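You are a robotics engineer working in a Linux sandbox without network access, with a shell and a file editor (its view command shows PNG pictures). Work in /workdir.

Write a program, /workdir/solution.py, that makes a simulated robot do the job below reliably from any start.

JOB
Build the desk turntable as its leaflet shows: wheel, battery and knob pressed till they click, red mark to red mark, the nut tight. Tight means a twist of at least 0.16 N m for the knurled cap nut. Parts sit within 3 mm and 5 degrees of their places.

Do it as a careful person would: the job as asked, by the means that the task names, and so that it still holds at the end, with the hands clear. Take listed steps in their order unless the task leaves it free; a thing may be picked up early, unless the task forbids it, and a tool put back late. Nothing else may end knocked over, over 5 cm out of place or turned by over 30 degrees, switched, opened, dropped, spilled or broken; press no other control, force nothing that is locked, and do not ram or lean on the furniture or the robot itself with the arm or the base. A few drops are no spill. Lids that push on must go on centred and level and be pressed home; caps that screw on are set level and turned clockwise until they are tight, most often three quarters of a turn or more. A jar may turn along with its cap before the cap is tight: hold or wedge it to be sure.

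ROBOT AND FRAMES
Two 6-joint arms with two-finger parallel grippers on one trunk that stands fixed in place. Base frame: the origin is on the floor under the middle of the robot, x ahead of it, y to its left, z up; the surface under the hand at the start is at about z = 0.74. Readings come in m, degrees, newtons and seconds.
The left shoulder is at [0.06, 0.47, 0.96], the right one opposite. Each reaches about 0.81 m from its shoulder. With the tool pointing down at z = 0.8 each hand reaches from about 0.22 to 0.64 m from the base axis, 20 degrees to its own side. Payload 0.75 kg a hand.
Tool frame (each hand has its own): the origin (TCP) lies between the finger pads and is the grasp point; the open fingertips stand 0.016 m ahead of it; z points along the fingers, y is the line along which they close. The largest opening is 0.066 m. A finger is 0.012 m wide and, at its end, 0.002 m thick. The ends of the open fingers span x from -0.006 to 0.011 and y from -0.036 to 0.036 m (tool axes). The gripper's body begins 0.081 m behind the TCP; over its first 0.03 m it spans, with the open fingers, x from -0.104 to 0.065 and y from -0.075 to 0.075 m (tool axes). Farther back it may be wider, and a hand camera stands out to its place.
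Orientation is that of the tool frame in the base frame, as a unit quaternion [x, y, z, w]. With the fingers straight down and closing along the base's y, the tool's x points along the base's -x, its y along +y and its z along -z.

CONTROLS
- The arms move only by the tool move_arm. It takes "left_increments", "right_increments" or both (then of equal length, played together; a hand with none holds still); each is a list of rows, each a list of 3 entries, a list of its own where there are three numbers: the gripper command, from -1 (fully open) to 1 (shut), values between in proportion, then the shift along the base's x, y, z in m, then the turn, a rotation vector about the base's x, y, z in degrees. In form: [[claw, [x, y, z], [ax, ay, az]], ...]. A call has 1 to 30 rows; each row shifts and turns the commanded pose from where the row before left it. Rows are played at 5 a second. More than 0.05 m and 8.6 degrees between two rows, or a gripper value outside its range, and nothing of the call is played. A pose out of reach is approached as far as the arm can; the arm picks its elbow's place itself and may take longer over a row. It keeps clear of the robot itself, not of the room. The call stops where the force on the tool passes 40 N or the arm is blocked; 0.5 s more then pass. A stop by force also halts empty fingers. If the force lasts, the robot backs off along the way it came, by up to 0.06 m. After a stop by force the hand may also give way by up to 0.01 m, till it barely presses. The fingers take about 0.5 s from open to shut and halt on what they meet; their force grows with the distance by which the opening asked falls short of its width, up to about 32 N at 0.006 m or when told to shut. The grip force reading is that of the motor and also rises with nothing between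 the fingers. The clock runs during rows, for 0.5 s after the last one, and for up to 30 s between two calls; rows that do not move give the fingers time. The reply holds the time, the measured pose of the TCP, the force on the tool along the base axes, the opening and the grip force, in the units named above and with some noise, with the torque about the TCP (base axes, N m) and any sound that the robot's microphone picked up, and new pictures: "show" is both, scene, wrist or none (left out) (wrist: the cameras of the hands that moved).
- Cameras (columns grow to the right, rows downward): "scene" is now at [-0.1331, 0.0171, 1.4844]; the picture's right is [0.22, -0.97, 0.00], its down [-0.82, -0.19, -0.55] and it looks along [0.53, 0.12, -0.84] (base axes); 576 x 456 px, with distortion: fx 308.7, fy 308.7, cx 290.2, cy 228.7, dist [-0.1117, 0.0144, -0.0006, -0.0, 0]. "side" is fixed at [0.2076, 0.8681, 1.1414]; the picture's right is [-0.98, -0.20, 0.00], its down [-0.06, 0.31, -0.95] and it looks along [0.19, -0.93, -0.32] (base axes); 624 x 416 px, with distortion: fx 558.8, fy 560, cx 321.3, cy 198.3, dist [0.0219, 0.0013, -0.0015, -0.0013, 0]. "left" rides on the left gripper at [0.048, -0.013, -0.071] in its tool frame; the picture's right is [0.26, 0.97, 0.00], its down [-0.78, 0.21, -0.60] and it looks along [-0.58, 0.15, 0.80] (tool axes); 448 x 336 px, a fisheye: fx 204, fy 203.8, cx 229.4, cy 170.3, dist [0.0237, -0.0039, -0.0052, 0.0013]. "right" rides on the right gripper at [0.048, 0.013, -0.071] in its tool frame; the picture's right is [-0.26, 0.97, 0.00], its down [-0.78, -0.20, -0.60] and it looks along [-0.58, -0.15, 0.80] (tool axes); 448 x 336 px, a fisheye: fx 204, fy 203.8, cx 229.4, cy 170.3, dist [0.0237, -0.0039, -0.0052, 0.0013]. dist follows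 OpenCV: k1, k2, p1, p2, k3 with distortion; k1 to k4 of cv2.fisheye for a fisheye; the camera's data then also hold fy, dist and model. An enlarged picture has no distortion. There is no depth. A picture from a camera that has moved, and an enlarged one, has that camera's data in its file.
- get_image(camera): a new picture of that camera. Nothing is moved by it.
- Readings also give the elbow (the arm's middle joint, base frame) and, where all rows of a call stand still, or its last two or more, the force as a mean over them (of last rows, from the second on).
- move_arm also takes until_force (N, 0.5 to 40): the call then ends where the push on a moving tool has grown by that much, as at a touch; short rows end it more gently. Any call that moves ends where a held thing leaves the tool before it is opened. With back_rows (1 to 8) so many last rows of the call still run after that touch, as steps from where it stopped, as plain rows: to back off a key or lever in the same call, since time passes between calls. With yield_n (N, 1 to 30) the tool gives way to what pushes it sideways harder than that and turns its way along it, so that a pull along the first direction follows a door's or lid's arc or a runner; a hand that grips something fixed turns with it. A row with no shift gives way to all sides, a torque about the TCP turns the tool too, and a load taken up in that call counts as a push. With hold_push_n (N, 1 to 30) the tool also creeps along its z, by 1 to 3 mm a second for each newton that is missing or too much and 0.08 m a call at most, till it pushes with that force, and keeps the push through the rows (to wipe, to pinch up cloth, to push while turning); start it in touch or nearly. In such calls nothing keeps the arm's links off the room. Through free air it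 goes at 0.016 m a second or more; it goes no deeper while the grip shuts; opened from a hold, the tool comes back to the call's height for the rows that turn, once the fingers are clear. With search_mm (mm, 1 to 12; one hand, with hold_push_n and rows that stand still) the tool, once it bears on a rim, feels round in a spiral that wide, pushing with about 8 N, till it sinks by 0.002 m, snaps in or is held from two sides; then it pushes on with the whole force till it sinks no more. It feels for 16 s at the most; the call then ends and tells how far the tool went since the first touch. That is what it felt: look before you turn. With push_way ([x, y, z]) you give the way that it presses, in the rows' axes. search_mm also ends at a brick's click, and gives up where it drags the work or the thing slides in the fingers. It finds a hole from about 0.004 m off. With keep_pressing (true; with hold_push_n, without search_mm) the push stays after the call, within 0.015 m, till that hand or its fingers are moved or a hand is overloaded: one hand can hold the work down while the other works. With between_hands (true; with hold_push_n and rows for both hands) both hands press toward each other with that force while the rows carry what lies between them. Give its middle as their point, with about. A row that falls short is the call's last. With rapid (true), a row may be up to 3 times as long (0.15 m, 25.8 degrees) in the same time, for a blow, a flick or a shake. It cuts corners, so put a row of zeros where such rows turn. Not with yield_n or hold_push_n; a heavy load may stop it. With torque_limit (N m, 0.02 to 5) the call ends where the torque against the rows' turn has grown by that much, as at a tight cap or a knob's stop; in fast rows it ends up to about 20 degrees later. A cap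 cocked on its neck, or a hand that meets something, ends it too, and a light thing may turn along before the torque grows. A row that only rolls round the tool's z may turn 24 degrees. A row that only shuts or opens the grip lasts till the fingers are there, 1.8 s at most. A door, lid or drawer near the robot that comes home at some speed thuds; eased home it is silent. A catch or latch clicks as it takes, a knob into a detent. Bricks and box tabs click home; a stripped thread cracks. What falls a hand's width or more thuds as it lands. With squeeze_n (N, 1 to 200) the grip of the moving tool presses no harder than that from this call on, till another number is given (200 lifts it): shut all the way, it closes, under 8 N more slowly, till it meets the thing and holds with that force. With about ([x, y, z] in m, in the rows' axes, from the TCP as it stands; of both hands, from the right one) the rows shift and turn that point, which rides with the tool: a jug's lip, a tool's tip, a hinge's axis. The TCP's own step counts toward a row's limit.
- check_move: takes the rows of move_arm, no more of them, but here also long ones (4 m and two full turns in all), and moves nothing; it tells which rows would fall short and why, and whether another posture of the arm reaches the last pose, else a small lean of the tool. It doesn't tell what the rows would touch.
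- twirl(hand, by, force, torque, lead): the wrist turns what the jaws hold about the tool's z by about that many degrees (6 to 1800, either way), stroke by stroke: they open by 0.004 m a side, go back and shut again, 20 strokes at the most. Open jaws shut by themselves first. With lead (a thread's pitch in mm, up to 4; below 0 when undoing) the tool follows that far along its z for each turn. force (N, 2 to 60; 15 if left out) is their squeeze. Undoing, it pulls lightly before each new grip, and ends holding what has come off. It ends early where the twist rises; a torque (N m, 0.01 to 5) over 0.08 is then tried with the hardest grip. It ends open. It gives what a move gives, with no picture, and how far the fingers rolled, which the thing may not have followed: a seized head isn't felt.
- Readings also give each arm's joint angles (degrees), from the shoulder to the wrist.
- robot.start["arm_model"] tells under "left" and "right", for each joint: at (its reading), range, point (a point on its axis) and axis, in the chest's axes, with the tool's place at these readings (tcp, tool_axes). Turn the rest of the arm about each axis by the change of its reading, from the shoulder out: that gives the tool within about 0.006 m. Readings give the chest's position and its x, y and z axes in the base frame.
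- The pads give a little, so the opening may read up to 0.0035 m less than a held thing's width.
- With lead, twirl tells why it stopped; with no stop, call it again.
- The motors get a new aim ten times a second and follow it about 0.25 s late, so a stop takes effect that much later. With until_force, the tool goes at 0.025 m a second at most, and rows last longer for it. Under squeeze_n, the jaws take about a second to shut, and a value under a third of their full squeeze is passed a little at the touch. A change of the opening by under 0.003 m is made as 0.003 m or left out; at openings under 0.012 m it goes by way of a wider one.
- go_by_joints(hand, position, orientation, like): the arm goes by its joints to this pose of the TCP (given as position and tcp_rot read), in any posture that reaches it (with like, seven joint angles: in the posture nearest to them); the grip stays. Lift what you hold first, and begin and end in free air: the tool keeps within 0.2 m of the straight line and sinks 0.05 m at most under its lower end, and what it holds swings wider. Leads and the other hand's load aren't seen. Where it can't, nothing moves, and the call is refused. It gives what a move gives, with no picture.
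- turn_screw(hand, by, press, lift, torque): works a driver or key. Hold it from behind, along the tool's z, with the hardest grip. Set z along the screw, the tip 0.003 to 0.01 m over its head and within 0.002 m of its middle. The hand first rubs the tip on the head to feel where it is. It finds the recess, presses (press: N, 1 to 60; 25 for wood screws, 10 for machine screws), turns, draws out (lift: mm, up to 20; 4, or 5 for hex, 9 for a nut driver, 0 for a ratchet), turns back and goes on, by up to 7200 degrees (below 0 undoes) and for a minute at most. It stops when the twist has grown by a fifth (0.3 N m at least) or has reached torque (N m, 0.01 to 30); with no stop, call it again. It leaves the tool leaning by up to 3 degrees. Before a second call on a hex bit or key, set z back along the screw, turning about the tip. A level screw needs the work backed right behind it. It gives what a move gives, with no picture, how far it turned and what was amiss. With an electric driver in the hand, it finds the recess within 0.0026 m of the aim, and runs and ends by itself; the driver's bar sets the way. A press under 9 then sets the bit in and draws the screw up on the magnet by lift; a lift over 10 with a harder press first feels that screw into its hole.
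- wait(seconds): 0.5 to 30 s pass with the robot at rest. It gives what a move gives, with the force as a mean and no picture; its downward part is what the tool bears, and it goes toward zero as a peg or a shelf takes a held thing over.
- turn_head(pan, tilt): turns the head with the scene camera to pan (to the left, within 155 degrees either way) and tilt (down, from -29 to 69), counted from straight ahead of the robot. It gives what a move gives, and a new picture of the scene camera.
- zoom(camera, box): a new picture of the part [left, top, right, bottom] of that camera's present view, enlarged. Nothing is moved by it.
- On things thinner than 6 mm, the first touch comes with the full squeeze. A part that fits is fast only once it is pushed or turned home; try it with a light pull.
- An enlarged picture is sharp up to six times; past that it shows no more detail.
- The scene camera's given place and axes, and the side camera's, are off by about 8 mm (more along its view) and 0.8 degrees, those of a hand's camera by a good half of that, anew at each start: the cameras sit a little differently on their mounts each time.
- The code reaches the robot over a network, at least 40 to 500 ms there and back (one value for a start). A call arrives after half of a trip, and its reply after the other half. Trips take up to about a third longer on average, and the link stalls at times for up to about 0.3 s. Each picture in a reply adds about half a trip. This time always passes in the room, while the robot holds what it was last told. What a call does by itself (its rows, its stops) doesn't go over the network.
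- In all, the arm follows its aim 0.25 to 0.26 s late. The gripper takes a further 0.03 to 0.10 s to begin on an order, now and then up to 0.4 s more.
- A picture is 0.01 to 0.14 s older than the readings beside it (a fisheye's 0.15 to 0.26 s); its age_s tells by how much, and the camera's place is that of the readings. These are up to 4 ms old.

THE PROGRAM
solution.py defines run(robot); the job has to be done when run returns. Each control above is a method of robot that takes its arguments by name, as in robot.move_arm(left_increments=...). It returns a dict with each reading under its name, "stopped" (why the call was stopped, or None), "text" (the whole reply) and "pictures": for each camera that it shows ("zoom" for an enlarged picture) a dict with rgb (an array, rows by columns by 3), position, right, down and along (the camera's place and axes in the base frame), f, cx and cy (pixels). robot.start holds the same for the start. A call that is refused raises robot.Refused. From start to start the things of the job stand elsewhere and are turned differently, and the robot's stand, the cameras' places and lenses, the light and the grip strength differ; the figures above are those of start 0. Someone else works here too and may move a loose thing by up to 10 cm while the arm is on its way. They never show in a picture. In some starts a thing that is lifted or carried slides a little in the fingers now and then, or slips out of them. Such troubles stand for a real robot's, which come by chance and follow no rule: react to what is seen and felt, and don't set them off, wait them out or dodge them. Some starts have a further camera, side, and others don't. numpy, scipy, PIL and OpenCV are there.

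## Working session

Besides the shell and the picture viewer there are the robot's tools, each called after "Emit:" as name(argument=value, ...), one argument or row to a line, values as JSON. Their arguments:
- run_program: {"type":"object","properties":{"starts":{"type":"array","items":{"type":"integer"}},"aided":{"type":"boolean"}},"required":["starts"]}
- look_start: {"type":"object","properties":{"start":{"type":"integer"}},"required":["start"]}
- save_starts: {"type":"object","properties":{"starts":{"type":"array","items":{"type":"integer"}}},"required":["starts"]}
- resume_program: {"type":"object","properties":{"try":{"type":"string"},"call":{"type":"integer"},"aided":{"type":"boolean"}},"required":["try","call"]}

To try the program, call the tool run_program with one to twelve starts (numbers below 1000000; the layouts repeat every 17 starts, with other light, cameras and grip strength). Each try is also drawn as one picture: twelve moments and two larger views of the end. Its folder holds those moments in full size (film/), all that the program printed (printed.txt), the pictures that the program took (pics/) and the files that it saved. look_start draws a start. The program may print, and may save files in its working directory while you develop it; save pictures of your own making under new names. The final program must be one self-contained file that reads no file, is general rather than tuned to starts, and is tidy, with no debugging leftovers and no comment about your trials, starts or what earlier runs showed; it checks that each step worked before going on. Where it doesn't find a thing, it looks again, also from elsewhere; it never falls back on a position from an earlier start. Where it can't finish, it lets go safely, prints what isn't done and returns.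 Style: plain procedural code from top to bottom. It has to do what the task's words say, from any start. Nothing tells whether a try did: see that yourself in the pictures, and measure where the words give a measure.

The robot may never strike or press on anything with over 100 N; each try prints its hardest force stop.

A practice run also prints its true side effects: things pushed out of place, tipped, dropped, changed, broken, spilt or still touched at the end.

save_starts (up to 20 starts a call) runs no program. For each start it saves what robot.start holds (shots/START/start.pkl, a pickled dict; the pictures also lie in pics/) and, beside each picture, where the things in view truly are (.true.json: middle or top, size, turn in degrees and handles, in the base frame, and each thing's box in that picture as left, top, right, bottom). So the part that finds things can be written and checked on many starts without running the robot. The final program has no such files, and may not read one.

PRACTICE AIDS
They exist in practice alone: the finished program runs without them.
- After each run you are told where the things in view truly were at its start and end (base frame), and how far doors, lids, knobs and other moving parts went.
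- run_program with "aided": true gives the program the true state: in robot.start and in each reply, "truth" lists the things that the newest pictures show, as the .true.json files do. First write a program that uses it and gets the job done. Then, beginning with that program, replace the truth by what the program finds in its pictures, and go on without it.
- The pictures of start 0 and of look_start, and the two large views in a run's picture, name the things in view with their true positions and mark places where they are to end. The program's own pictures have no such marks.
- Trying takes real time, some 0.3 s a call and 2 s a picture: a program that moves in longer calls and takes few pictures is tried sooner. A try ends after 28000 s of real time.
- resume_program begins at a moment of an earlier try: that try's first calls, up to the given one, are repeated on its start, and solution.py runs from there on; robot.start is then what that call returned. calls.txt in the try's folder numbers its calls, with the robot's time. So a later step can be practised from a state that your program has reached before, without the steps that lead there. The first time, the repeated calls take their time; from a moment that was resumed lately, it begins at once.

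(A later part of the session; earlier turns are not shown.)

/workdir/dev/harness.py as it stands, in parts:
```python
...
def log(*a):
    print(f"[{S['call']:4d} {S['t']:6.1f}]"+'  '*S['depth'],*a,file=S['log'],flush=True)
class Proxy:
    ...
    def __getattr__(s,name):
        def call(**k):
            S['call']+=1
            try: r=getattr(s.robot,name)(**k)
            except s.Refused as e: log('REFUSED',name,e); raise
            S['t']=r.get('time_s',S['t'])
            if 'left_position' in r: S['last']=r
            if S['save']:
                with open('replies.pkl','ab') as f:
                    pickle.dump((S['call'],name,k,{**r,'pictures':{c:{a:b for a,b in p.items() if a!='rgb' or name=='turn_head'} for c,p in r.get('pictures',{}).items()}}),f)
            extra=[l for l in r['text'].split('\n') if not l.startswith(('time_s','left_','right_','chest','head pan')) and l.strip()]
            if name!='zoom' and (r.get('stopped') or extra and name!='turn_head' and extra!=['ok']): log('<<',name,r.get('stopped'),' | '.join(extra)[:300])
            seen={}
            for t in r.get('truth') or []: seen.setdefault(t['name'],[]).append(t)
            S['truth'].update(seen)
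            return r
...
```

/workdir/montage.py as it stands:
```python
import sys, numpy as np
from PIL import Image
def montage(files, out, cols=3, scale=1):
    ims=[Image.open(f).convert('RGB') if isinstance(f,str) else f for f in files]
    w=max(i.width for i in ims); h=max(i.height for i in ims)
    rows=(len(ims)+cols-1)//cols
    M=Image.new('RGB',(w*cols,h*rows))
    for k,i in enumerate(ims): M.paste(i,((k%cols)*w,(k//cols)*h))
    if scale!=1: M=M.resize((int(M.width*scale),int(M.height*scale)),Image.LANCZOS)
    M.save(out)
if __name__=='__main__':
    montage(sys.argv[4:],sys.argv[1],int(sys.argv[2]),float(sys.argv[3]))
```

```bash
cd /workdir/runs/010_start9 && grep -v "= search\|CHECKPOINT" log.txt | cut -c1-210 | sed -n 1,75p
```

```text
[  18    5.4] = survey  -> None  missing []
[  18    5.4] calibrate 
[  19   24.3]   << move_arm None left joints allow a turn about the tool's z of: [180.0, -160.0]
[  19   24.3]   = travel left <335.1,105.8,939.3 t10.0 y132> -> True  err[-0.7 -0.2 -1.6  0.2  0.   0. ] F[-4.3  6.5 -0.7]
[  20   26.1]   << move_arm None left joints allow a turn about the tool's z of: [180.0, -160.0]
[  20   26.1]   = set_jaws left 34 4 -> True  w34.1
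[  22   28.3]   << move_arm None left joints allow a turn about the tool's z of: [180.0, -160.0]
[  22   28.3]   = set_jaws left 50 4 -> True  w49.9
[  24   30.4]   << move_arm None left joints allow a turn about the tool's z of: [180.0, -160.0]
[  24   30.4]   = set_jaws left 66.00 4 -> True  w66.0
[  25   30.4]   = find_fingers left -> 0.95  
[  26   30.4]   = solve_zeros <492.4,-5.8,745.2 t1.2 y-82> -> (<494.0,-2.1,740.0 t0.0 y-79> 0.03)  [array([ 0.3, -0.1, -0.1, -0.8, -1.3, -1.7]), array([-0., -0., -0., -0., -0., -0.])]
[  27   35.4]   << move_arm None left joints allow a turn about the tool's z of: [120.0, -220.0]
[  27   35.4]   = travel left <439.1,153.2,881.1 t15.0 y98> -> True  err[-1.4  0.3 -0.6 -0.1  0.3 -0. ] F[ 1.  -1.7  3. ]
[  28   35.4]   = solve_zeros <492.4,-5.8,745.2 t1.2 y-82> -> (<493.0,-7.3,739.7 t0.0 y-81> 0.73)  [array([-0. ,  0.2, -0.4, -0.6, -1.4, -4. ]), array([ 0., -0.,  0., -0.,  0.,  0.])]
[  29   40.2]   << move_arm None left joints allow a turn about the tool's z of: [190.0, -150.0]
[  29   40.2]   = travel left <297.9,141.5,884.5 t25.0 y132> -> True  err[-1.4  1.5 -1.3  0.1 -0.1  0.1] F[ 1.3 -1.7  3.8]
[  30   40.2]   = solve_zeros <492.4,-5.8,745.2 t1.2 y-82> -> (<493.6,-7.1,739.3 t0.0 y-80> 1.05)  [array([ 0. ,  0.3, -0.4, -0.6, -1.4, -3.6]), array([ 0.,  0., -0., -0.,  0.,  0.])]
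[  31   44.7]   << move_arm None left joints allow a turn about the tool's z of: [230.0, -110.0]
[  31   44.7]   = travel left <328.9,-4.6,880.4 t15.0 y167> -> True  err[-0.5 -1.2 -1.9  0.3  0.1 -0. ] F[-1.9  5.   0.8]
[  32   44.7]   = solve_zeros <492.4,-5.8,745.2 t1.2 y-82> -> (<492.3,-6.7,739.1 t0.0 y-81> 1.16)  [array([-0.1,  0.1, -0.1, -0.4, -1.6, -4. ]), array([ 0., -0.,  0., -0.,  0.,  0.])]
[  33   46.6]   << move_arm None left joints allow a turn about the tool's z of: [230.0, -110.0]
[  33   46.6]   = glide left <328.2,-5.0,905.0 t14.7 y167> -> True  err[-1.5 -0.3 -3.8  0.1  0.3  0.2] F[-0.2  1.6 -5. ]
[  35   54.1]   << move_arm None right joints allow a turn about the tool's z of: [170.0, -180.0]
[  35   54.1]   = travel right <332.5,-117.7,932.8 t10.0 y-133> -> True  err[ 1.2  0.8 -0.5 -0.  -0.1 -0.3] F[-2.5 -4.3 -0.2]
[  36   55.8]   << move_arm None right joints allow a turn about the tool's z of: [170.0, -180.0]
[  36   55.8]   = set_jaws right 34 4 -> True  w34.1
[  38   58.0]   << move_arm None right joints allow a turn about the tool's z of: [170.0, -180.0]
[  38   58.0]   = set_jaws right 50 4 -> True  w49.9
[  40   60.1]   << move_arm None right joints allow a turn about the tool's z of: [170.0, -180.0]
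[  40   60.1]   = set_jaws right 66.00 4 -> True  w66.0
[  41   60.1]   = find_fingers right -> 0.96  
[  42   60.1]   = solve_zeros <492.4,-5.8,745.2 t1.2 y-82> -> (<488.5,-9.7,739.1 t0.0 y-81> 1.16)  [array([ 0.4,  0.1,  0. , -0.4, -1.6, -4. ]), array([-1.2,  0.1, -0.1,  2.3, -0.4,  3.8])]
[  43   64.9]   << move_arm None right joints allow a turn about the tool's z of: [120.0, -230.0]
[  43   64.9]   = travel right <325.7,-9.6,878.2 t15.0 y-168> -> True  err[ 0.3 -0.6 -1.2 -0.2  0.1 -0. ] F[1.2 0.2 2.8]
[  44   64.9]   = solve_zeros <492.4,-5.8,745.2 t1.2 y-82> -> (<488.8,-9.1,738.9 t0.0 y-81> 1.18)  [array([ 0.3,  0. ,  0.1, -0.4, -1.7, -4.1]), array([-1.2,  0.1, -0.1,  2.3, -0.5,  3.8])]
[  45   69.4]   << move_arm None right joints allow a turn about the tool's z of: [160.0, -180.0]
[  45   69.4]   = travel right <293.0,-153.1,882.2 t25.0 y-133> -> True  err[-1.1  0.8  8.6  1.3 -0.7  0.1] F[-0.9  1.3  3. ]
[  46   69.4]   = solve_zeros <492.4,-5.8,745.2 t1.2 y-82> -> (<487.6,-10.0,739.1 t0.0 y-81> 1.22)  [array([ 0.4, -0. ,  0.1, -0.4, -1.7, -4.1]), array([-1.2, -0.1,  0.4,  2.3, -0.7,  4. ])]
[  47   74.3]   << move_arm None right joints allow a turn about the tool's z of: [230.0, -110.0]
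[  47   74.3]   = travel right <432.0,-163.1,878.3 t15.0 y-98> -> True  err[-0.6 -0.8 -1.6 -0.1  0.2 -0.1] F[ 1.1 -0.2  3. ]
[  48   74.3]   = solve_zeros <492.4,-5.8,745.2 t1.2 y-82> -> (<487.8,-10.0,739.1 t0.0 y-81> 1.21)  [array([ 0.4,  0. ,  0.1, -0.4, -1.7, -4.1]), array([-1.2, -0.1,  0.4,  2.3, -0.8,  4. ])]
[  49   76.2]   << move_arm None right joints allow a turn about the tool's z of: [230.0, -110.0]
[  49   76.2]   = glide right <431.7,-163.9,905.0 t14.9 y-98> -> True  err[ 0.  -0.7 -3.  -0.4  0.1 -0. ] F[ 0.1  0.2 -3.1]
[  51   78.0] = calibrate  -> True  
[  66   78.0] = survey  -> None  missing []
[  66   78.0] = choose_stand  -> <385.0,-90.0,739.0 t0.1 y-81>  
[  66   78.0] = plan guard <392.7,-139.4,753.0 t0.1 y-81> . -> {hand=right width=12 pick=<329.8,-120.1,804.2 t14.8 y-170> put=<605.6,-194.2,804.3 t15.0 y-150> place=<606.0,-194.0,740.0 t0.0 y-60> cost=4.32}  
[  66   78.0] advance guard 8 <385.0,-90.0,739.0 t0.1 y-81> .
[  66   78.0]   pick guard <392.7,-139.4,753.0 t0.1 y-81> .
[  66   78.0]     = plan guard <392.7,-139.4,753.0 t0.1 y-81> . -> {hand=right width=12 pick=<329.8,-120.1,804.2 t14.8 y-170> put=<605.6,-194.2,804.3 t15.0 y-150> place=<606.0,-194.0,740.0 t0.0 y-60> cost=4.32}
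[  67   98.2]     << move_arm None right joints allow a turn about the tool's z of: [120.0, -230.0]
[  67   98.2]     = travel right <329.8,-120.1,849.2 t14.8 y-170> -> True  err[-0.6 -1.5 -1.7 -0.1 -0.  -0.2] F[1.3 1.1 2.5]
[  68   98.2]     = inspect right guard -> True [[0.71, 0.87]] <331.0,-120.1,738.1 t0.2 y-80>
[  69  100.4]     << move_arm None right joints allow a turn about the tool's z of: [120.0, -230.0]
[  69  100.4]     = glide right <330.6,-120.0,824.3 t15.0 y-170> -> True  err[-1.7 -2.  -1.7 -0.2  0.2 -0.5] F[ 0.  -0.1  2.5]
[  70  102.0]     << move_arm None right joints allow a turn about the tool's z of: [120.0, -230.0]
[  70  102.0]     = glide right <330.6,-120.0,824.3 t15.0 y-170> -> True  err[ 0.5  1.4  0.9  0.3 -0.2  0.2] F[ 0.1  0.2 -0.9]
[  70  102.0]     = settle right <330.6,-120.0,824.3 t15.0 y-170> -> None  err[ 0.5  1.4  0.9  0.3 -0.2  0.2] F[ 0.1  0.2 -0.9]
[  71  104.0]     << move_arm None right joints allow a turn about the tool's z of: [120.0, -230.0]
[  71  104.0]     = glide right <330.6,-120.0,802.3 t15.0 y-170> -> True  err[-0.6 -0.3 -1.1  0.  -0.   0. ] F[-0.4  0.5  4.7]
[  71  104.0]     = settle right <330.6,-120.0,802.3 t15.0 y-170> -> None  err[-0.6 -0.3 -1.1  0.  -0.   0. ] F[-0.4  0.5  4.7]
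[  72  105.9]     << move_arm None right joints allow a turn about the tool's z of: [120.0, -230.0]
[  72  105.9]     = set_jaws right 0 5 -> True  w10.8
[  72  105.9]   = pick  -> {hand=right width=12 pick=<329.8,-120.1,804.2 t14.8 y-170> put=<605.6,-194.2,804.3 t15.0 y-150> place=<606.0,-194.0,740.0 t0.0 y-60> cost=4.32}  
[  73  107.5]   << move_arm None right joints allow a turn about the tool's z of: [120.0, -230.0]
[  73  107.5]   = glide right <330.2,-119.9,816.4 t15.0 y-170> -> True  err[-0.9  0.3 -2.2 -0.2  0.5 -0.1] F[ 1.  -0.9 -5.3]
[  74  112.7]   << move_arm None right joints allow a turn about the tool's z of: [180.0, -160.0]
[  74  112.7]   = travel right <605.6,-194.2,829.3 t15.0 y-150> -> True  err[-1.9  1.3 -1.4  0.   0.3  0.1] F[0.5 1.3 1.5]
[  74  112.7]   set_down right guard <606.0,-194.0,740.0 t0.0 y-60>
[  75  112.7]     = find_held right guard -> True [[0.73]] [14.8 -0.8 61. ] z[-14.7   0.9 -55.4] w10.8
[  76  115.3]     << move_arm None right joints allow a turn about the tool's z of: [180.0, -160.0]
[  76  115.3]     = glide right <604.9,-194.9,802.8 t14.9 y-150> -> True  err[-1.8  0.7 -2.5 -0.2  0.2  0.3] F[-5.5 -1.9  2.9]
[  77  117.2]     << move_arm None right joints allow a turn about the tool's z of: [180.0, -160.0]
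[  77  117.2]     = set_jaws right 26.00 4 -> True  w25.9
```

```bash
cd /workdir/runs/010_start12 && grep -v "= search\|CHECKPOINT" log.txt | cut -c1-210 | awk '/pull_base/{f=1} f' | head -50; tail -4 log.txt | cut -c1-200; ls ov | tail -40 | tr '\n' ' '
```

```text
[ 119  197.4] pull_base <370.0,0.0,739.1 t1.2 y-80>
[ 119  197.4]   pick base <370.0,0.0,739.1 t1.2 y-80>
[ 119  197.4]     = plan base <370.0,0.0,739.1 t1.2 y-80> None -> {hand=left width=10 pick=<534.9,44.2,798.2 t23.4 y144> put=<359.8,45.3,798.2 t23.4 y144> place=None cost=1.08}  
[ 120  205.9]     << move_arm None left joints allow a turn about the tool's z of: [190.0, -160.0]
[ 120  205.9]     = travel left <534.9,44.2,843.2 t23.4 y144> -> True  err[-2.2  1.  -4.2  0.5  0.4 -0. ] F[-3.5  5.   1.4]
[ 121  205.9]     = inspect left base -> True [[0.71]] <545.2,-1.3,738.7 t0.8 y-81>
[ 122  208.0]     << move_arm None left joints allow a turn about the tool's z of: [180.0, -160.0]
[ 122  208.0]     = glide left <535.7,44.7,819.3 t23.3 y144> -> True  err[-1.2 -0.5 -2.9  0.2  0.4  0.2] F[ 0.8 -2.2  2. ]
[ 123  209.5]     << move_arm None left joints allow a turn about the tool's z of: [180.0, -160.0]
[ 123  209.5]     = glide left <535.7,44.7,819.3 t23.3 y144> -> True  err[-1.6  1.  -2.5  0.1 -0.2 -0.3] F[ 9.3 -8.5 -1.7]
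[ 124  211.1]     << move_arm None left joints allow a turn about the tool's z of: [180.0, -160.0]
[ 124  211.1]     = glide left <535.7,44.7,819.3 t23.3 y144> -> True  err[ 0.3 -0.5  1.2 -0.2  0.   0. ] F[-7.7  7.9  1. ]
[ 124  211.1]     = settle left <535.7,44.7,819.3 t23.3 y144> -> None  err[ 0.3 -0.5  1.2 -0.2  0.   0. ] F[-7.7  7.9  1. ]
[ 125  213.1]     << move_arm None left joints allow a turn about the tool's z of: [180.0, -160.0]
[ 125  213.1]     = glide left <535.7,44.7,797.3 t23.3 y144> -> True  err[-0.8  0.9 -1.3 -0.1  0.1  0. ] F[1.  0.4 1.5]
[ 125  213.1]     = settle left <535.7,44.7,797.3 t23.3 y144> -> None  err[-0.8  0.9 -1.3 -0.1  0.1  0. ] F[1.  0.4 1.5]
[ 126  215.0]     << move_arm None left joints allow a turn about the tool's z of: [180.0, -160.0]
[ 126  215.0]     = set_jaws left 0 5 -> True  w9.5
[ 126  215.0]   = pick  -> {hand=left width=10 pick=<534.9,44.2,798.2 t23.4 y144> put=<359.8,45.3,798.2 t23.4 y144> place=None cost=1.08}  
[ 127  220.8]   << move_arm None left joints allow a turn about the tool's z of: [210.0, -130.0]
[ 127  220.8]   = glide left <359.6,46.8,795.7 t23.1 y145> -> True  err[-8.3 -4.7  0.2  0.2  0.1 -0.8] F[ 6.4 -4.5 -1.8]
[ 128  222.6]   << move_arm None left joints allow a turn about the tool's z of: [210.0, -130.0]
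[ 129  224.3]   << move_arm None left joints allow a turn about the tool's z of: [210.0, -130.0]
[ 129  224.3]   = set_jaws left 24.00 4 -> True  w24.3
[ 130  227.0]   << move_arm None left joints allow a turn about the tool's z of: [210.0, -140.0]
[ 130  227.0]   = glide left <351.6,42.1,856.2 t23.1 y144> -> True  err[-0.1  0.1  0.2 -0.  -0.   0.1] F[ 0.5  0.9 -4. ]
[ 131  227.0]   = inspect left base -> False [[0.37]] None
[ 131  227.0] = pull_base  -> None  
[ 132  228.8] << move_arm None left joints allow a turn about the tool's z of: [210.0, -140.0]
[ 132  228.8] = glide left <351.5,42.2,905.0 t23.1 y144> -> True  err[ 0.1 -1.   1.2 -0.1  0.  -0.3] F[-1.  -0.3 -4.1]
[ 137  230.9] = survey  -> None  missing ['roller 1', 'roller 2', 'roller 3']
[ 139  230.9] = survey  -> None  missing ['roller 1', 'roller 2', 'roller 3']
[ 141  230.9] = survey  -> None  missing ['roller 1', 'roller 2', 'roller 3']
[ 143  230.9] = survey  -> None  missing ['roller 1', 'roller 2', 'roller 3']
[ 145  230.9] = survey  -> None  missing ['roller 1', 'roller 2', 'roller 3']
[ 147  230.9] = survey  -> None  missing ['roller 1', 'roller 2', 'roller 3']
[ 149  230.9] = survey  -> None  missing ['roller 1', 'roller 2', 'roller 3']
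[ 151  230.9] = survey  -> None  missing ['roller 1', 'roller 2', 'roller 3']
[ 153  230.9] = survey  -> None  missing ['roller 1', 'roller 2', 'roller 3']
[ 155  230.9] = survey  -> None  missing ['roller 1', 'roller 2', 'roller 3']
[ 157  230.9] = survey  -> None  missing ['roller 1', 'roller 2', 'roller 3']
[ 159  230.9] = survey  -> None  missing ['roller 1', 'roller 2', 'roller 3']
[ 161  230.9] = survey  -> None  missing ['roller 1', 'roller 2', 'roller 3']
[ 163  230.9] = survey  -> None  missing ['roller 1', 'roller 2', 'roller 3']
[ 165  230.9] = survey  -> None  missing ['roller 1', 'roller 2', 'roller 3']
[ 167  230.9] = survey  -> None  missing ['roller 1', 'roller 2', 'roller 3']
[ 169  230.9] = survey  -> None  missing ['roller 1', 'roller 2', 'roller 3']
[ 171  230.9] = survey  -> None  missing ['roller 1', 'roller 2', 'roller 3']
[ 173  230.9] = survey  -> None  missing ['roller 1', 'roller 2', 'roller 3']
[ 175  230.9] = survey  -> None  missing ['roller 1', 'roller 2', 'roller 3']
[ 205  230.9] = search roller 1 . -> None  None
[ 205  230.9] = search roller 2 . -> None  None
[ 205  230.9] = search roller 3 . -> None  None
[ 205  230.9] = survey  -> None  missing ['roller 1', 'roller 2', 'roller 3']
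0102_inspect.jpg 0111_find_held.jpg 0117_survey.jpg 0121_inspect.jpg 0131_inspect.jpg 0134_survey.jpg 0138_survey.jpg 0140_survey.jpg 0142_survey.jpg 0144_survey.jpg 0146_survey.jpg 0148_survey.jpg 0150_survey.jpg 0152_survey.jpg 0154_survey.jpg 0156_survey.jpg 0158_survey.jpg 0160_survey.jpg 0162_survey.jpg 0164_survey.jpg 0166_survey.jpg 0168_survey.jpg 0170_survey.jpg 0172_survey.jpg 0174_survey.jpg 0176_survey.jpg 0178_survey.jpg 0180_survey.jpg 0182_survey.jpg 0184_survey.jpg 0186_survey.jpg 0188_survey.jpg 0190_survey.jpg 0192_survey.jpg 0194_survey.jpg 0196_survey.jpg 0198_survey.jpg 0200_survey.jpg 0202_survey.jpg 0204_survey.jpg 
```

```bash
cd /workdir && sed -i "s/if not l.startswith(('time_s','left_','right_','chest','head pan'))/if not l.startswith(('time_s','left_','right_','chest','head pan','left joints allow','right joints allow'))/" dev/harness.py && cat > lg <<'E'
#!/bin/bash
# lg RUN [from] [to] [regex]: compact log
grep -v "joints allow\|CHECKPOINT\|= search" /workdir/runs/$1/log.txt | awk -v a=${2:-0} -v b=${3:-99999} '{n=substr($0,2,4)+0; if(n>=a&&n<=b) print}' | grep -E "${4:-.}" | sed -E 's/^\[ *([0-9]+) +([0-9]+)\.[0-9]\] */\1 /; s/ -> (True|None)//; s/ +/ /g; s/(glide|settle|travel|press) (left|right) <[^>]*>/\1/; s/ (left|right) / /' | cut -c1-${W:-170}
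E
chmod +x lg; cat > mo <<'E'
#!/bin/bash
# mo cols scale files...
python3 /workdir/montage.py /workdir/v/a.png "$@"
E
chmod +x mo; ./lg 010_start9 0 9999 "insert|mount|check_seat|find_held|find_base|<<|press|settle" | awk '/mount/{f=1} f' | grep -v "= insert\|= mount" | head -120; ./mo 2 1 runs/010_start12/ov/{0117_survey,0134_survey,0121_inspect,0131_inspect}.jpg
```

```text
151 mount roller 3 0
151 insert 0
152 = find_held roller [[0.78]] [ 1.4 -0. 11. ] z[56.8 -0.1 -7.7] w22.6
153 = find_base <-95.0,0.0,29.0 t90.0 y180> -> . [[0.7]] <375.6,-94.6,739.6 t0.1 y-76>
155 = settle err[-0.1 0.2 -0.2 0.3 0.1 0.2] F[-2.6 5. -2.7]
159 = press 4 err[-0.2 0.9 0.6 -0.2 -0.2 -0.1] F[-0.5 3.4 -0.2]
162 = find_base <-95.0,0.0,29.0 t90.0 y180> -> . [[0.72]] <376.2,-94.9,739.5 t0.3 y-77>
162 = check_seat 0 -> (<353.8,-1.6,769.3 t87.9 y-75> True) [[0.69]] [-0.2 0.8 1.2 -1.8 -0.4 -0.5]
170 = settle err[-0.4 0.8 1.5 0.2 0.1 -0. ] F[ -4.4 -12.2 0.5]
171 = settle err[-0.6 -1.9 -2. -0.1 -0. -0. ] F[1. 2.4 3. ]
174 mount roller 2 1
174 insert 1
175 = find_held roller [[0.9]] [1.6 0. 8.1] z[56.7 -0.2 -7.9] w22.6
176 = find_base <-20.0,43.3,29.0 t90.0 y60> -> . [[0.69]] <375.7,-93.9,739.8 t0.2 y-77>
179 = settle err[-0. 0.2 -0.7 0.1 -0. -0. ] F[-0.2 -1.4 -4.2]
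183 = press 4 err[ 0.6 -0.1 0.6 0. -0.3 0.1] F[-1.6 -0.9 -1.9]
186 = find_base <-20.0,43.3,29.0 t90.0 y60> -> . [[0.75]] <376.1,-94.0,739.9 t0.2 y-77>
186 = check_seat 1 -> (<413.9,-64.3,769.4 t89.5 y-20> True) [[0.72]] [ 0.3 0.2 0.7 -0.2 -0.7 -0.5]
194 = settle err[-0.1 -0.9 -1.5 0.1 -0.1 0.2] F[-1.1 0.1 2.6]
195 = settle err[-0.8 -0.3 -0.8 0.1 -0. 0.2] F[-0.9 0.9 1.9]
198 mount roller 1 2
198 insert 2
199 = find_held roller [[0.8]] [ 3.1 -0.1 10. ] z[56.8 0.2 -7.6] w22.6
200 = find_base <-20.0,-43.3,29.0 t90.0 y-60> -> . [[0.67]] <375.4,-94.0,739.7 t0.3 y-77>
203 = settle err[ 0.2 -0.1 0.1 -0. -0.1 -0.1] F[ 2.7 -5.7 -1.2]
207 = press 4 err[ 1. -0.4 -0.3 -0.2 0.2 0. ] F[ 1.2 -3.8 0.6]
210 = find_base <-20.0,-43.3,29.0 t90.0 y-60> -> . [[0.69]] <375.5,-94.6,739.6 t0.2 y-77>
210 = check_seat 2 -> (<329.5,-85.1,769.2 t87.9 y-132> True) [[0.62]] [ 0.7 -0. 0.4 -1.3 1.4 -0.1]
219 = settle err[-1.2 -1.7 -3.2 -0.5 0.1 0.2] F[ 7.2 13. -2.9]
221 = settle err[-0.9 -1.7 -4.3 -0.3 0.2 -0. ] F[ 3.8 7. -2.1]
224 mount motor 3
224 insert 3
225 = find_held motor [[0.75]] [-2.3 0.1 24.2] z[ 24.6 -0.5 -51.8] w26.9
226 = find_base <40.3,0.0,7.0 t0.0 y0> -> . [[0.74]] <376.1,-94.4,740.6 t0.4 y-77>
231 = settle err[ 0. 0.1 0. -0. -0.2 -0. ] F[-1.4 -2.2 -0.9]
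234 = find_held motor [[0.79]] [-2.2 0. 24.2] z[ 24.5 -0.2 -51.8] w26.9
235 = find_base <40.3,0.0,7.0 t0.0 y0> -> . [[0.76]] <376.1,-94.3,740.4 t0.3 y-77>
239 = settle err[-0.1 0.6 0.6 0.2 -0.1 -0.1] F[-7.3 -7.4 -0.1]
242 = find_held motor [[0.79]] [-2.2 -0. 24.2] z[ 24.5 -0. -51.8] w26.9
243 = find_base <40.3,0.0,7.0 t0.0 y0> -> . [[0.77]] <375.9,-94.4,740.2 t0.3 y-77>
245 = settle err[-0.1 0. -0.6 -0. 0.2 0.3] F[ 2.1 2.7 -4.8]
249 = press 4 err[ 0.8 0.4 0.4 0.1 -0.1 0.2] F[-3.7 -2. -2.3]
252 = find_base <40.3,0.0,7.0 t0.0 y0> -> . [[0.78]] <376.3,-94.4,739.8 t0.7 y-76>
252 = check_seat 3 -> (<386.8,-133.2,747.4 t0.9 y-76> True) [[0.87]] [ 0.8 0.4 0.5 0.7 -1.4 0.2]
259 = settle err[ 0.3 -0.9 -1.1 0.1 -0.2 0.4] F[ 1.7 -0.8 3.6]
260 = settle err[-1.1 0.6 -0.3 0.3 0.1 0.1] F[-0.8 0.8 3.3]
263 mount bearing 4
263 insert 4
264 = find_held bearing [[0.84]] [ 6.5 -0. 25.4] z[-14.4 0.1 -55.4] w24.7
265 = find_base <-45.0,0.0,14.0 t0.0 y0> -> . [[0.61]] <376.4,-94.8,739.5 t0.9 y-77>
267 = settle err[ 0.4 -0. -0.4 0. -0.2 0. ] F[ 1. -2.2 -2.9]
271 = press 4 err[ 0.5 -0.1 0.9 -0.3 -0.1 -0.2] F[ 3. -5.7 1.1]
274 = find_base <-45.0,0.0,14.0 t0.0 y0> -> . [[0.64]] <376.6,-95.1,739.5 t0.5 y-77>
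274 = check_seat 4 -> (<366.3,-51.0,754.0 t1.2 y-78> True) [[0.82]] [ 0.2 0.3 0.9 1.3 -0.8 0. ]
283 = settle err[ 0.2 -0.4 1. -0.3 -0.1 0.1] F[ 0.9 -1.2 3.5]
284 = settle err[-1.2 1.2 -1.3 0.2 0.2 0.1] F[-1.6 3. 3.5]
288 = find_held wheel [[0.77]] [ 1.1 -0. 17.7] z[ -0.3 0. -57.3] w28.6
299 = settle err[-1.5 0.1 -1.1 -0.1 0.1 -0.1] F[-3.4 -8.9 1. ]
300 = settle err[-0.4 -0.7 -0.7 -0.1 0.1 0.2] F[-2. -4.7 2.7]
303 mount wheel 5
303 insert 5
304 = find_held wheel [[0.76]] [ 3.1 0. 19.5] z[-14.4 0.4 -55.5] w28.8
305 = find_base <40.3,0.0,38.0 t0.0 y0> -> . [[0.73]] <376.4,-94.8,739.1 t0.7 y-76>
311 = settle err[-0.1 -0.1 0.3 -0.1 0.1 -0. ] F[ 1.1 0. -0.4]
314 = find_held wheel [[0.77]] [ 3. -0. 19.5] z[-14.4 0.3 -55.5] w28.8
315 = find_base <40.3,0.0,38.0 t0.0 y0> -> . [[0.73]] <376.5,-94.8,739.1 t0.6 y-76>
319 = settle err[ 0. 0.1 0.5 0.2 -0.2 -0. ] F[-3.2 -4.2 -1.4]
322 = find_held wheel [[0.74]] [ 3.7 0. 19.3] z[-18.3 -0. -54.3] w28.8
323 = find_base <40.3,0.0,38.0 t0.0 y0> -> . [[0.75]] <376.3,-94.8,739.2 t0.7 y-76>
327 = settle err[-0.2 0.5 -0.3 -0. -0.1 0. ] F[ 1.4 1.3 -3. ]
330 = find_held wheel [[0.73]] [ 3.7 0. 19.3] z[-18.3 0. -54.3] w28.8
331 = find_base <40.3,0.0,38.0 t0.0 y0> -> . [[0.76]] <376.2,-94.8,739.0 t0.7 y-76>
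336 = settle err[ 0.6 -0.1 0.3 0.1 -0.1 0. ] F[1. 0.9 0.2]
340 = press 10 err[ 0. 1. 1.9 0.4 -0.1 -0.1] F[-1.7 -2. 1.1]
342 = press 20 err[-1. 0. 0.7 0.2 0.3 -0. ] F[-1.1 -0.8 -2.5]
344 = press 30 err[-3.2 -3.3 -1.7 -0.8 0.7 0.3] F[-1.9 -2.9 -2. ]
347 = find_base <40.3,0.0,38.0 t0.0 y0> -> . [[0.73]] <376.0,-94.9,739.0 t0.4 y-76>
347 = check_seat 5 -> (<385.5,-134.3,777.9 t1.1 y-77> True) [[0.87]] [-0.3 -0.3 0.9 -0.6 0.4 0. ]
356 = settle err[-1.5 -0.1 -1.6 -0.1 0.1 0.1] F[ 5.7 3.3 -0.7]
357 = settle err[-0.3 0.7 0.6 -0. 0.2 0.2] F[-5.8 -2.4 2.1]
360 mount platter 6
360 insert 6
361 = find_held platter [[0.86]] [ 2.1 0.1 31.7] z[ 0.2 0. -57.3] w34.6
362 = find_base <-45.0,0.0,41.0 t0.0 y0> -> . [[0.95]] <376.4,-94.4,739.9 t0.3 y-77>
367 = settle err[0.1 0.3 0.4 0. 0. 0.1] F[ 4.9 7. -2.4]
371 = press 4 err[-0.3 0.1 1. 0.1 0.1 0. ] F[-2.7 -4. -3.7]
374 = find_base <-45.0,0.0,41.0 t0.0 y0> -> . [[0.79]] <376.3,-95.1,740.1 t0.5 y-76>
374 = check_seat 6 -> (<365.8,-51.5,780.9 t0.2 y-76> True) [[0.58]] [-0.3 -0.2 -0.3 -0.1 -0.3 0. ]
382 = settle err[ 0.4 -0.2 -0.6 -0. -0.1 -0. ] F[-0.5 -0.4 -3.8]
383 = settle err[-0.7 0.9 -0.7 -0. -0.3 -0.2] F[-1.3 0. 3. ]
386 mount nut 7
386 insert 7
387 = find_held nut [[0.77]] [ 1.9 -0.1 20.3] z[ -0.4 0. -57.3] w26.9
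388 = find_base <-45.0,0.0,71.0 t0.0 y0> -> . [[0.7]] <376.3,-95.0,739.8 t0.4 y-76>
390 = settle err[ 0.4 0.2 0.8 -0.1 -0.1 0. ] F[-1.3 -3.1 -3.6]
393 = find_held nut [[0.8]] [ 0.7 -0.1 20.2] z[ 0.7 0.2 -57.3] w26.9
394 = find_base <-45.0,0.0,71.0 t0.0 y0> -> . [[0.69]] <374.7,-97.4,740.0 t0.4 y-75>
398 = settle err[-0.1 0.2 0.8 0. 0. 0. ] F[-4.4 -5.6 0.2]
401 = find_held nut [[0.78]] [-0.8 -0.1 20.2] z[ 2.3 -0. -57.3] w26.9
402 = find_base <-45.0,0.0,71.0 t0.0 y0> -> . [[0.7]] <374.2,-98.1,740.1 t0.4 y-75>
408 = settle err[-1. 0.8 1.2 0.2 0.2 -0.1] F[-1.6 -2.4 1. ]
411 = find_held nut [[0.82]] [-1.4 0. 20.2] z[ 3.5 -0.3 -57.2] w26.9
412 = find_base <-45.0,0.0,71.0 t0.0 y0> -> . [[0.7]] <372.7,-98.8,740.1 t0.4 y-75>
418 = settle err[-0.3 0.3 0.8 -0.2 -0.1 0. ] F[2.8 5.1 0.6]
421 = find_held nut [[0.8]] [-2.6 -0. 20.4] z[ 4.8 -0.6 -57.1] w26.6
422 = find_base <-45.0,0.0,71.0 t0.0 y0> -> . [[0.71]] <372.0,-99.6,740.2 t0.4 y-74>
426 = settle err[-0.1 -0. -0.9 -0. 0.2 -0.1] F[-0.5 0.6 -4.2]
429 = find_held nut [[0.87]] [-3.1 0. 20.7] z[ 6.4 -1. -56.9] w26.6
430 = find_base <-45.0,0.0,71.0 t0.0 y0> -> . [[0.69]] <371.4,-101.2,740.2 t0.4 y-74>
434 = settle err[ 0.4 -0.2 -0.2 -0.1 -0.1 -0. ] F[ 3.4 4.8 -1.2]
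 raise RuntimeError('mount failed')
RuntimeError: mount failed
```

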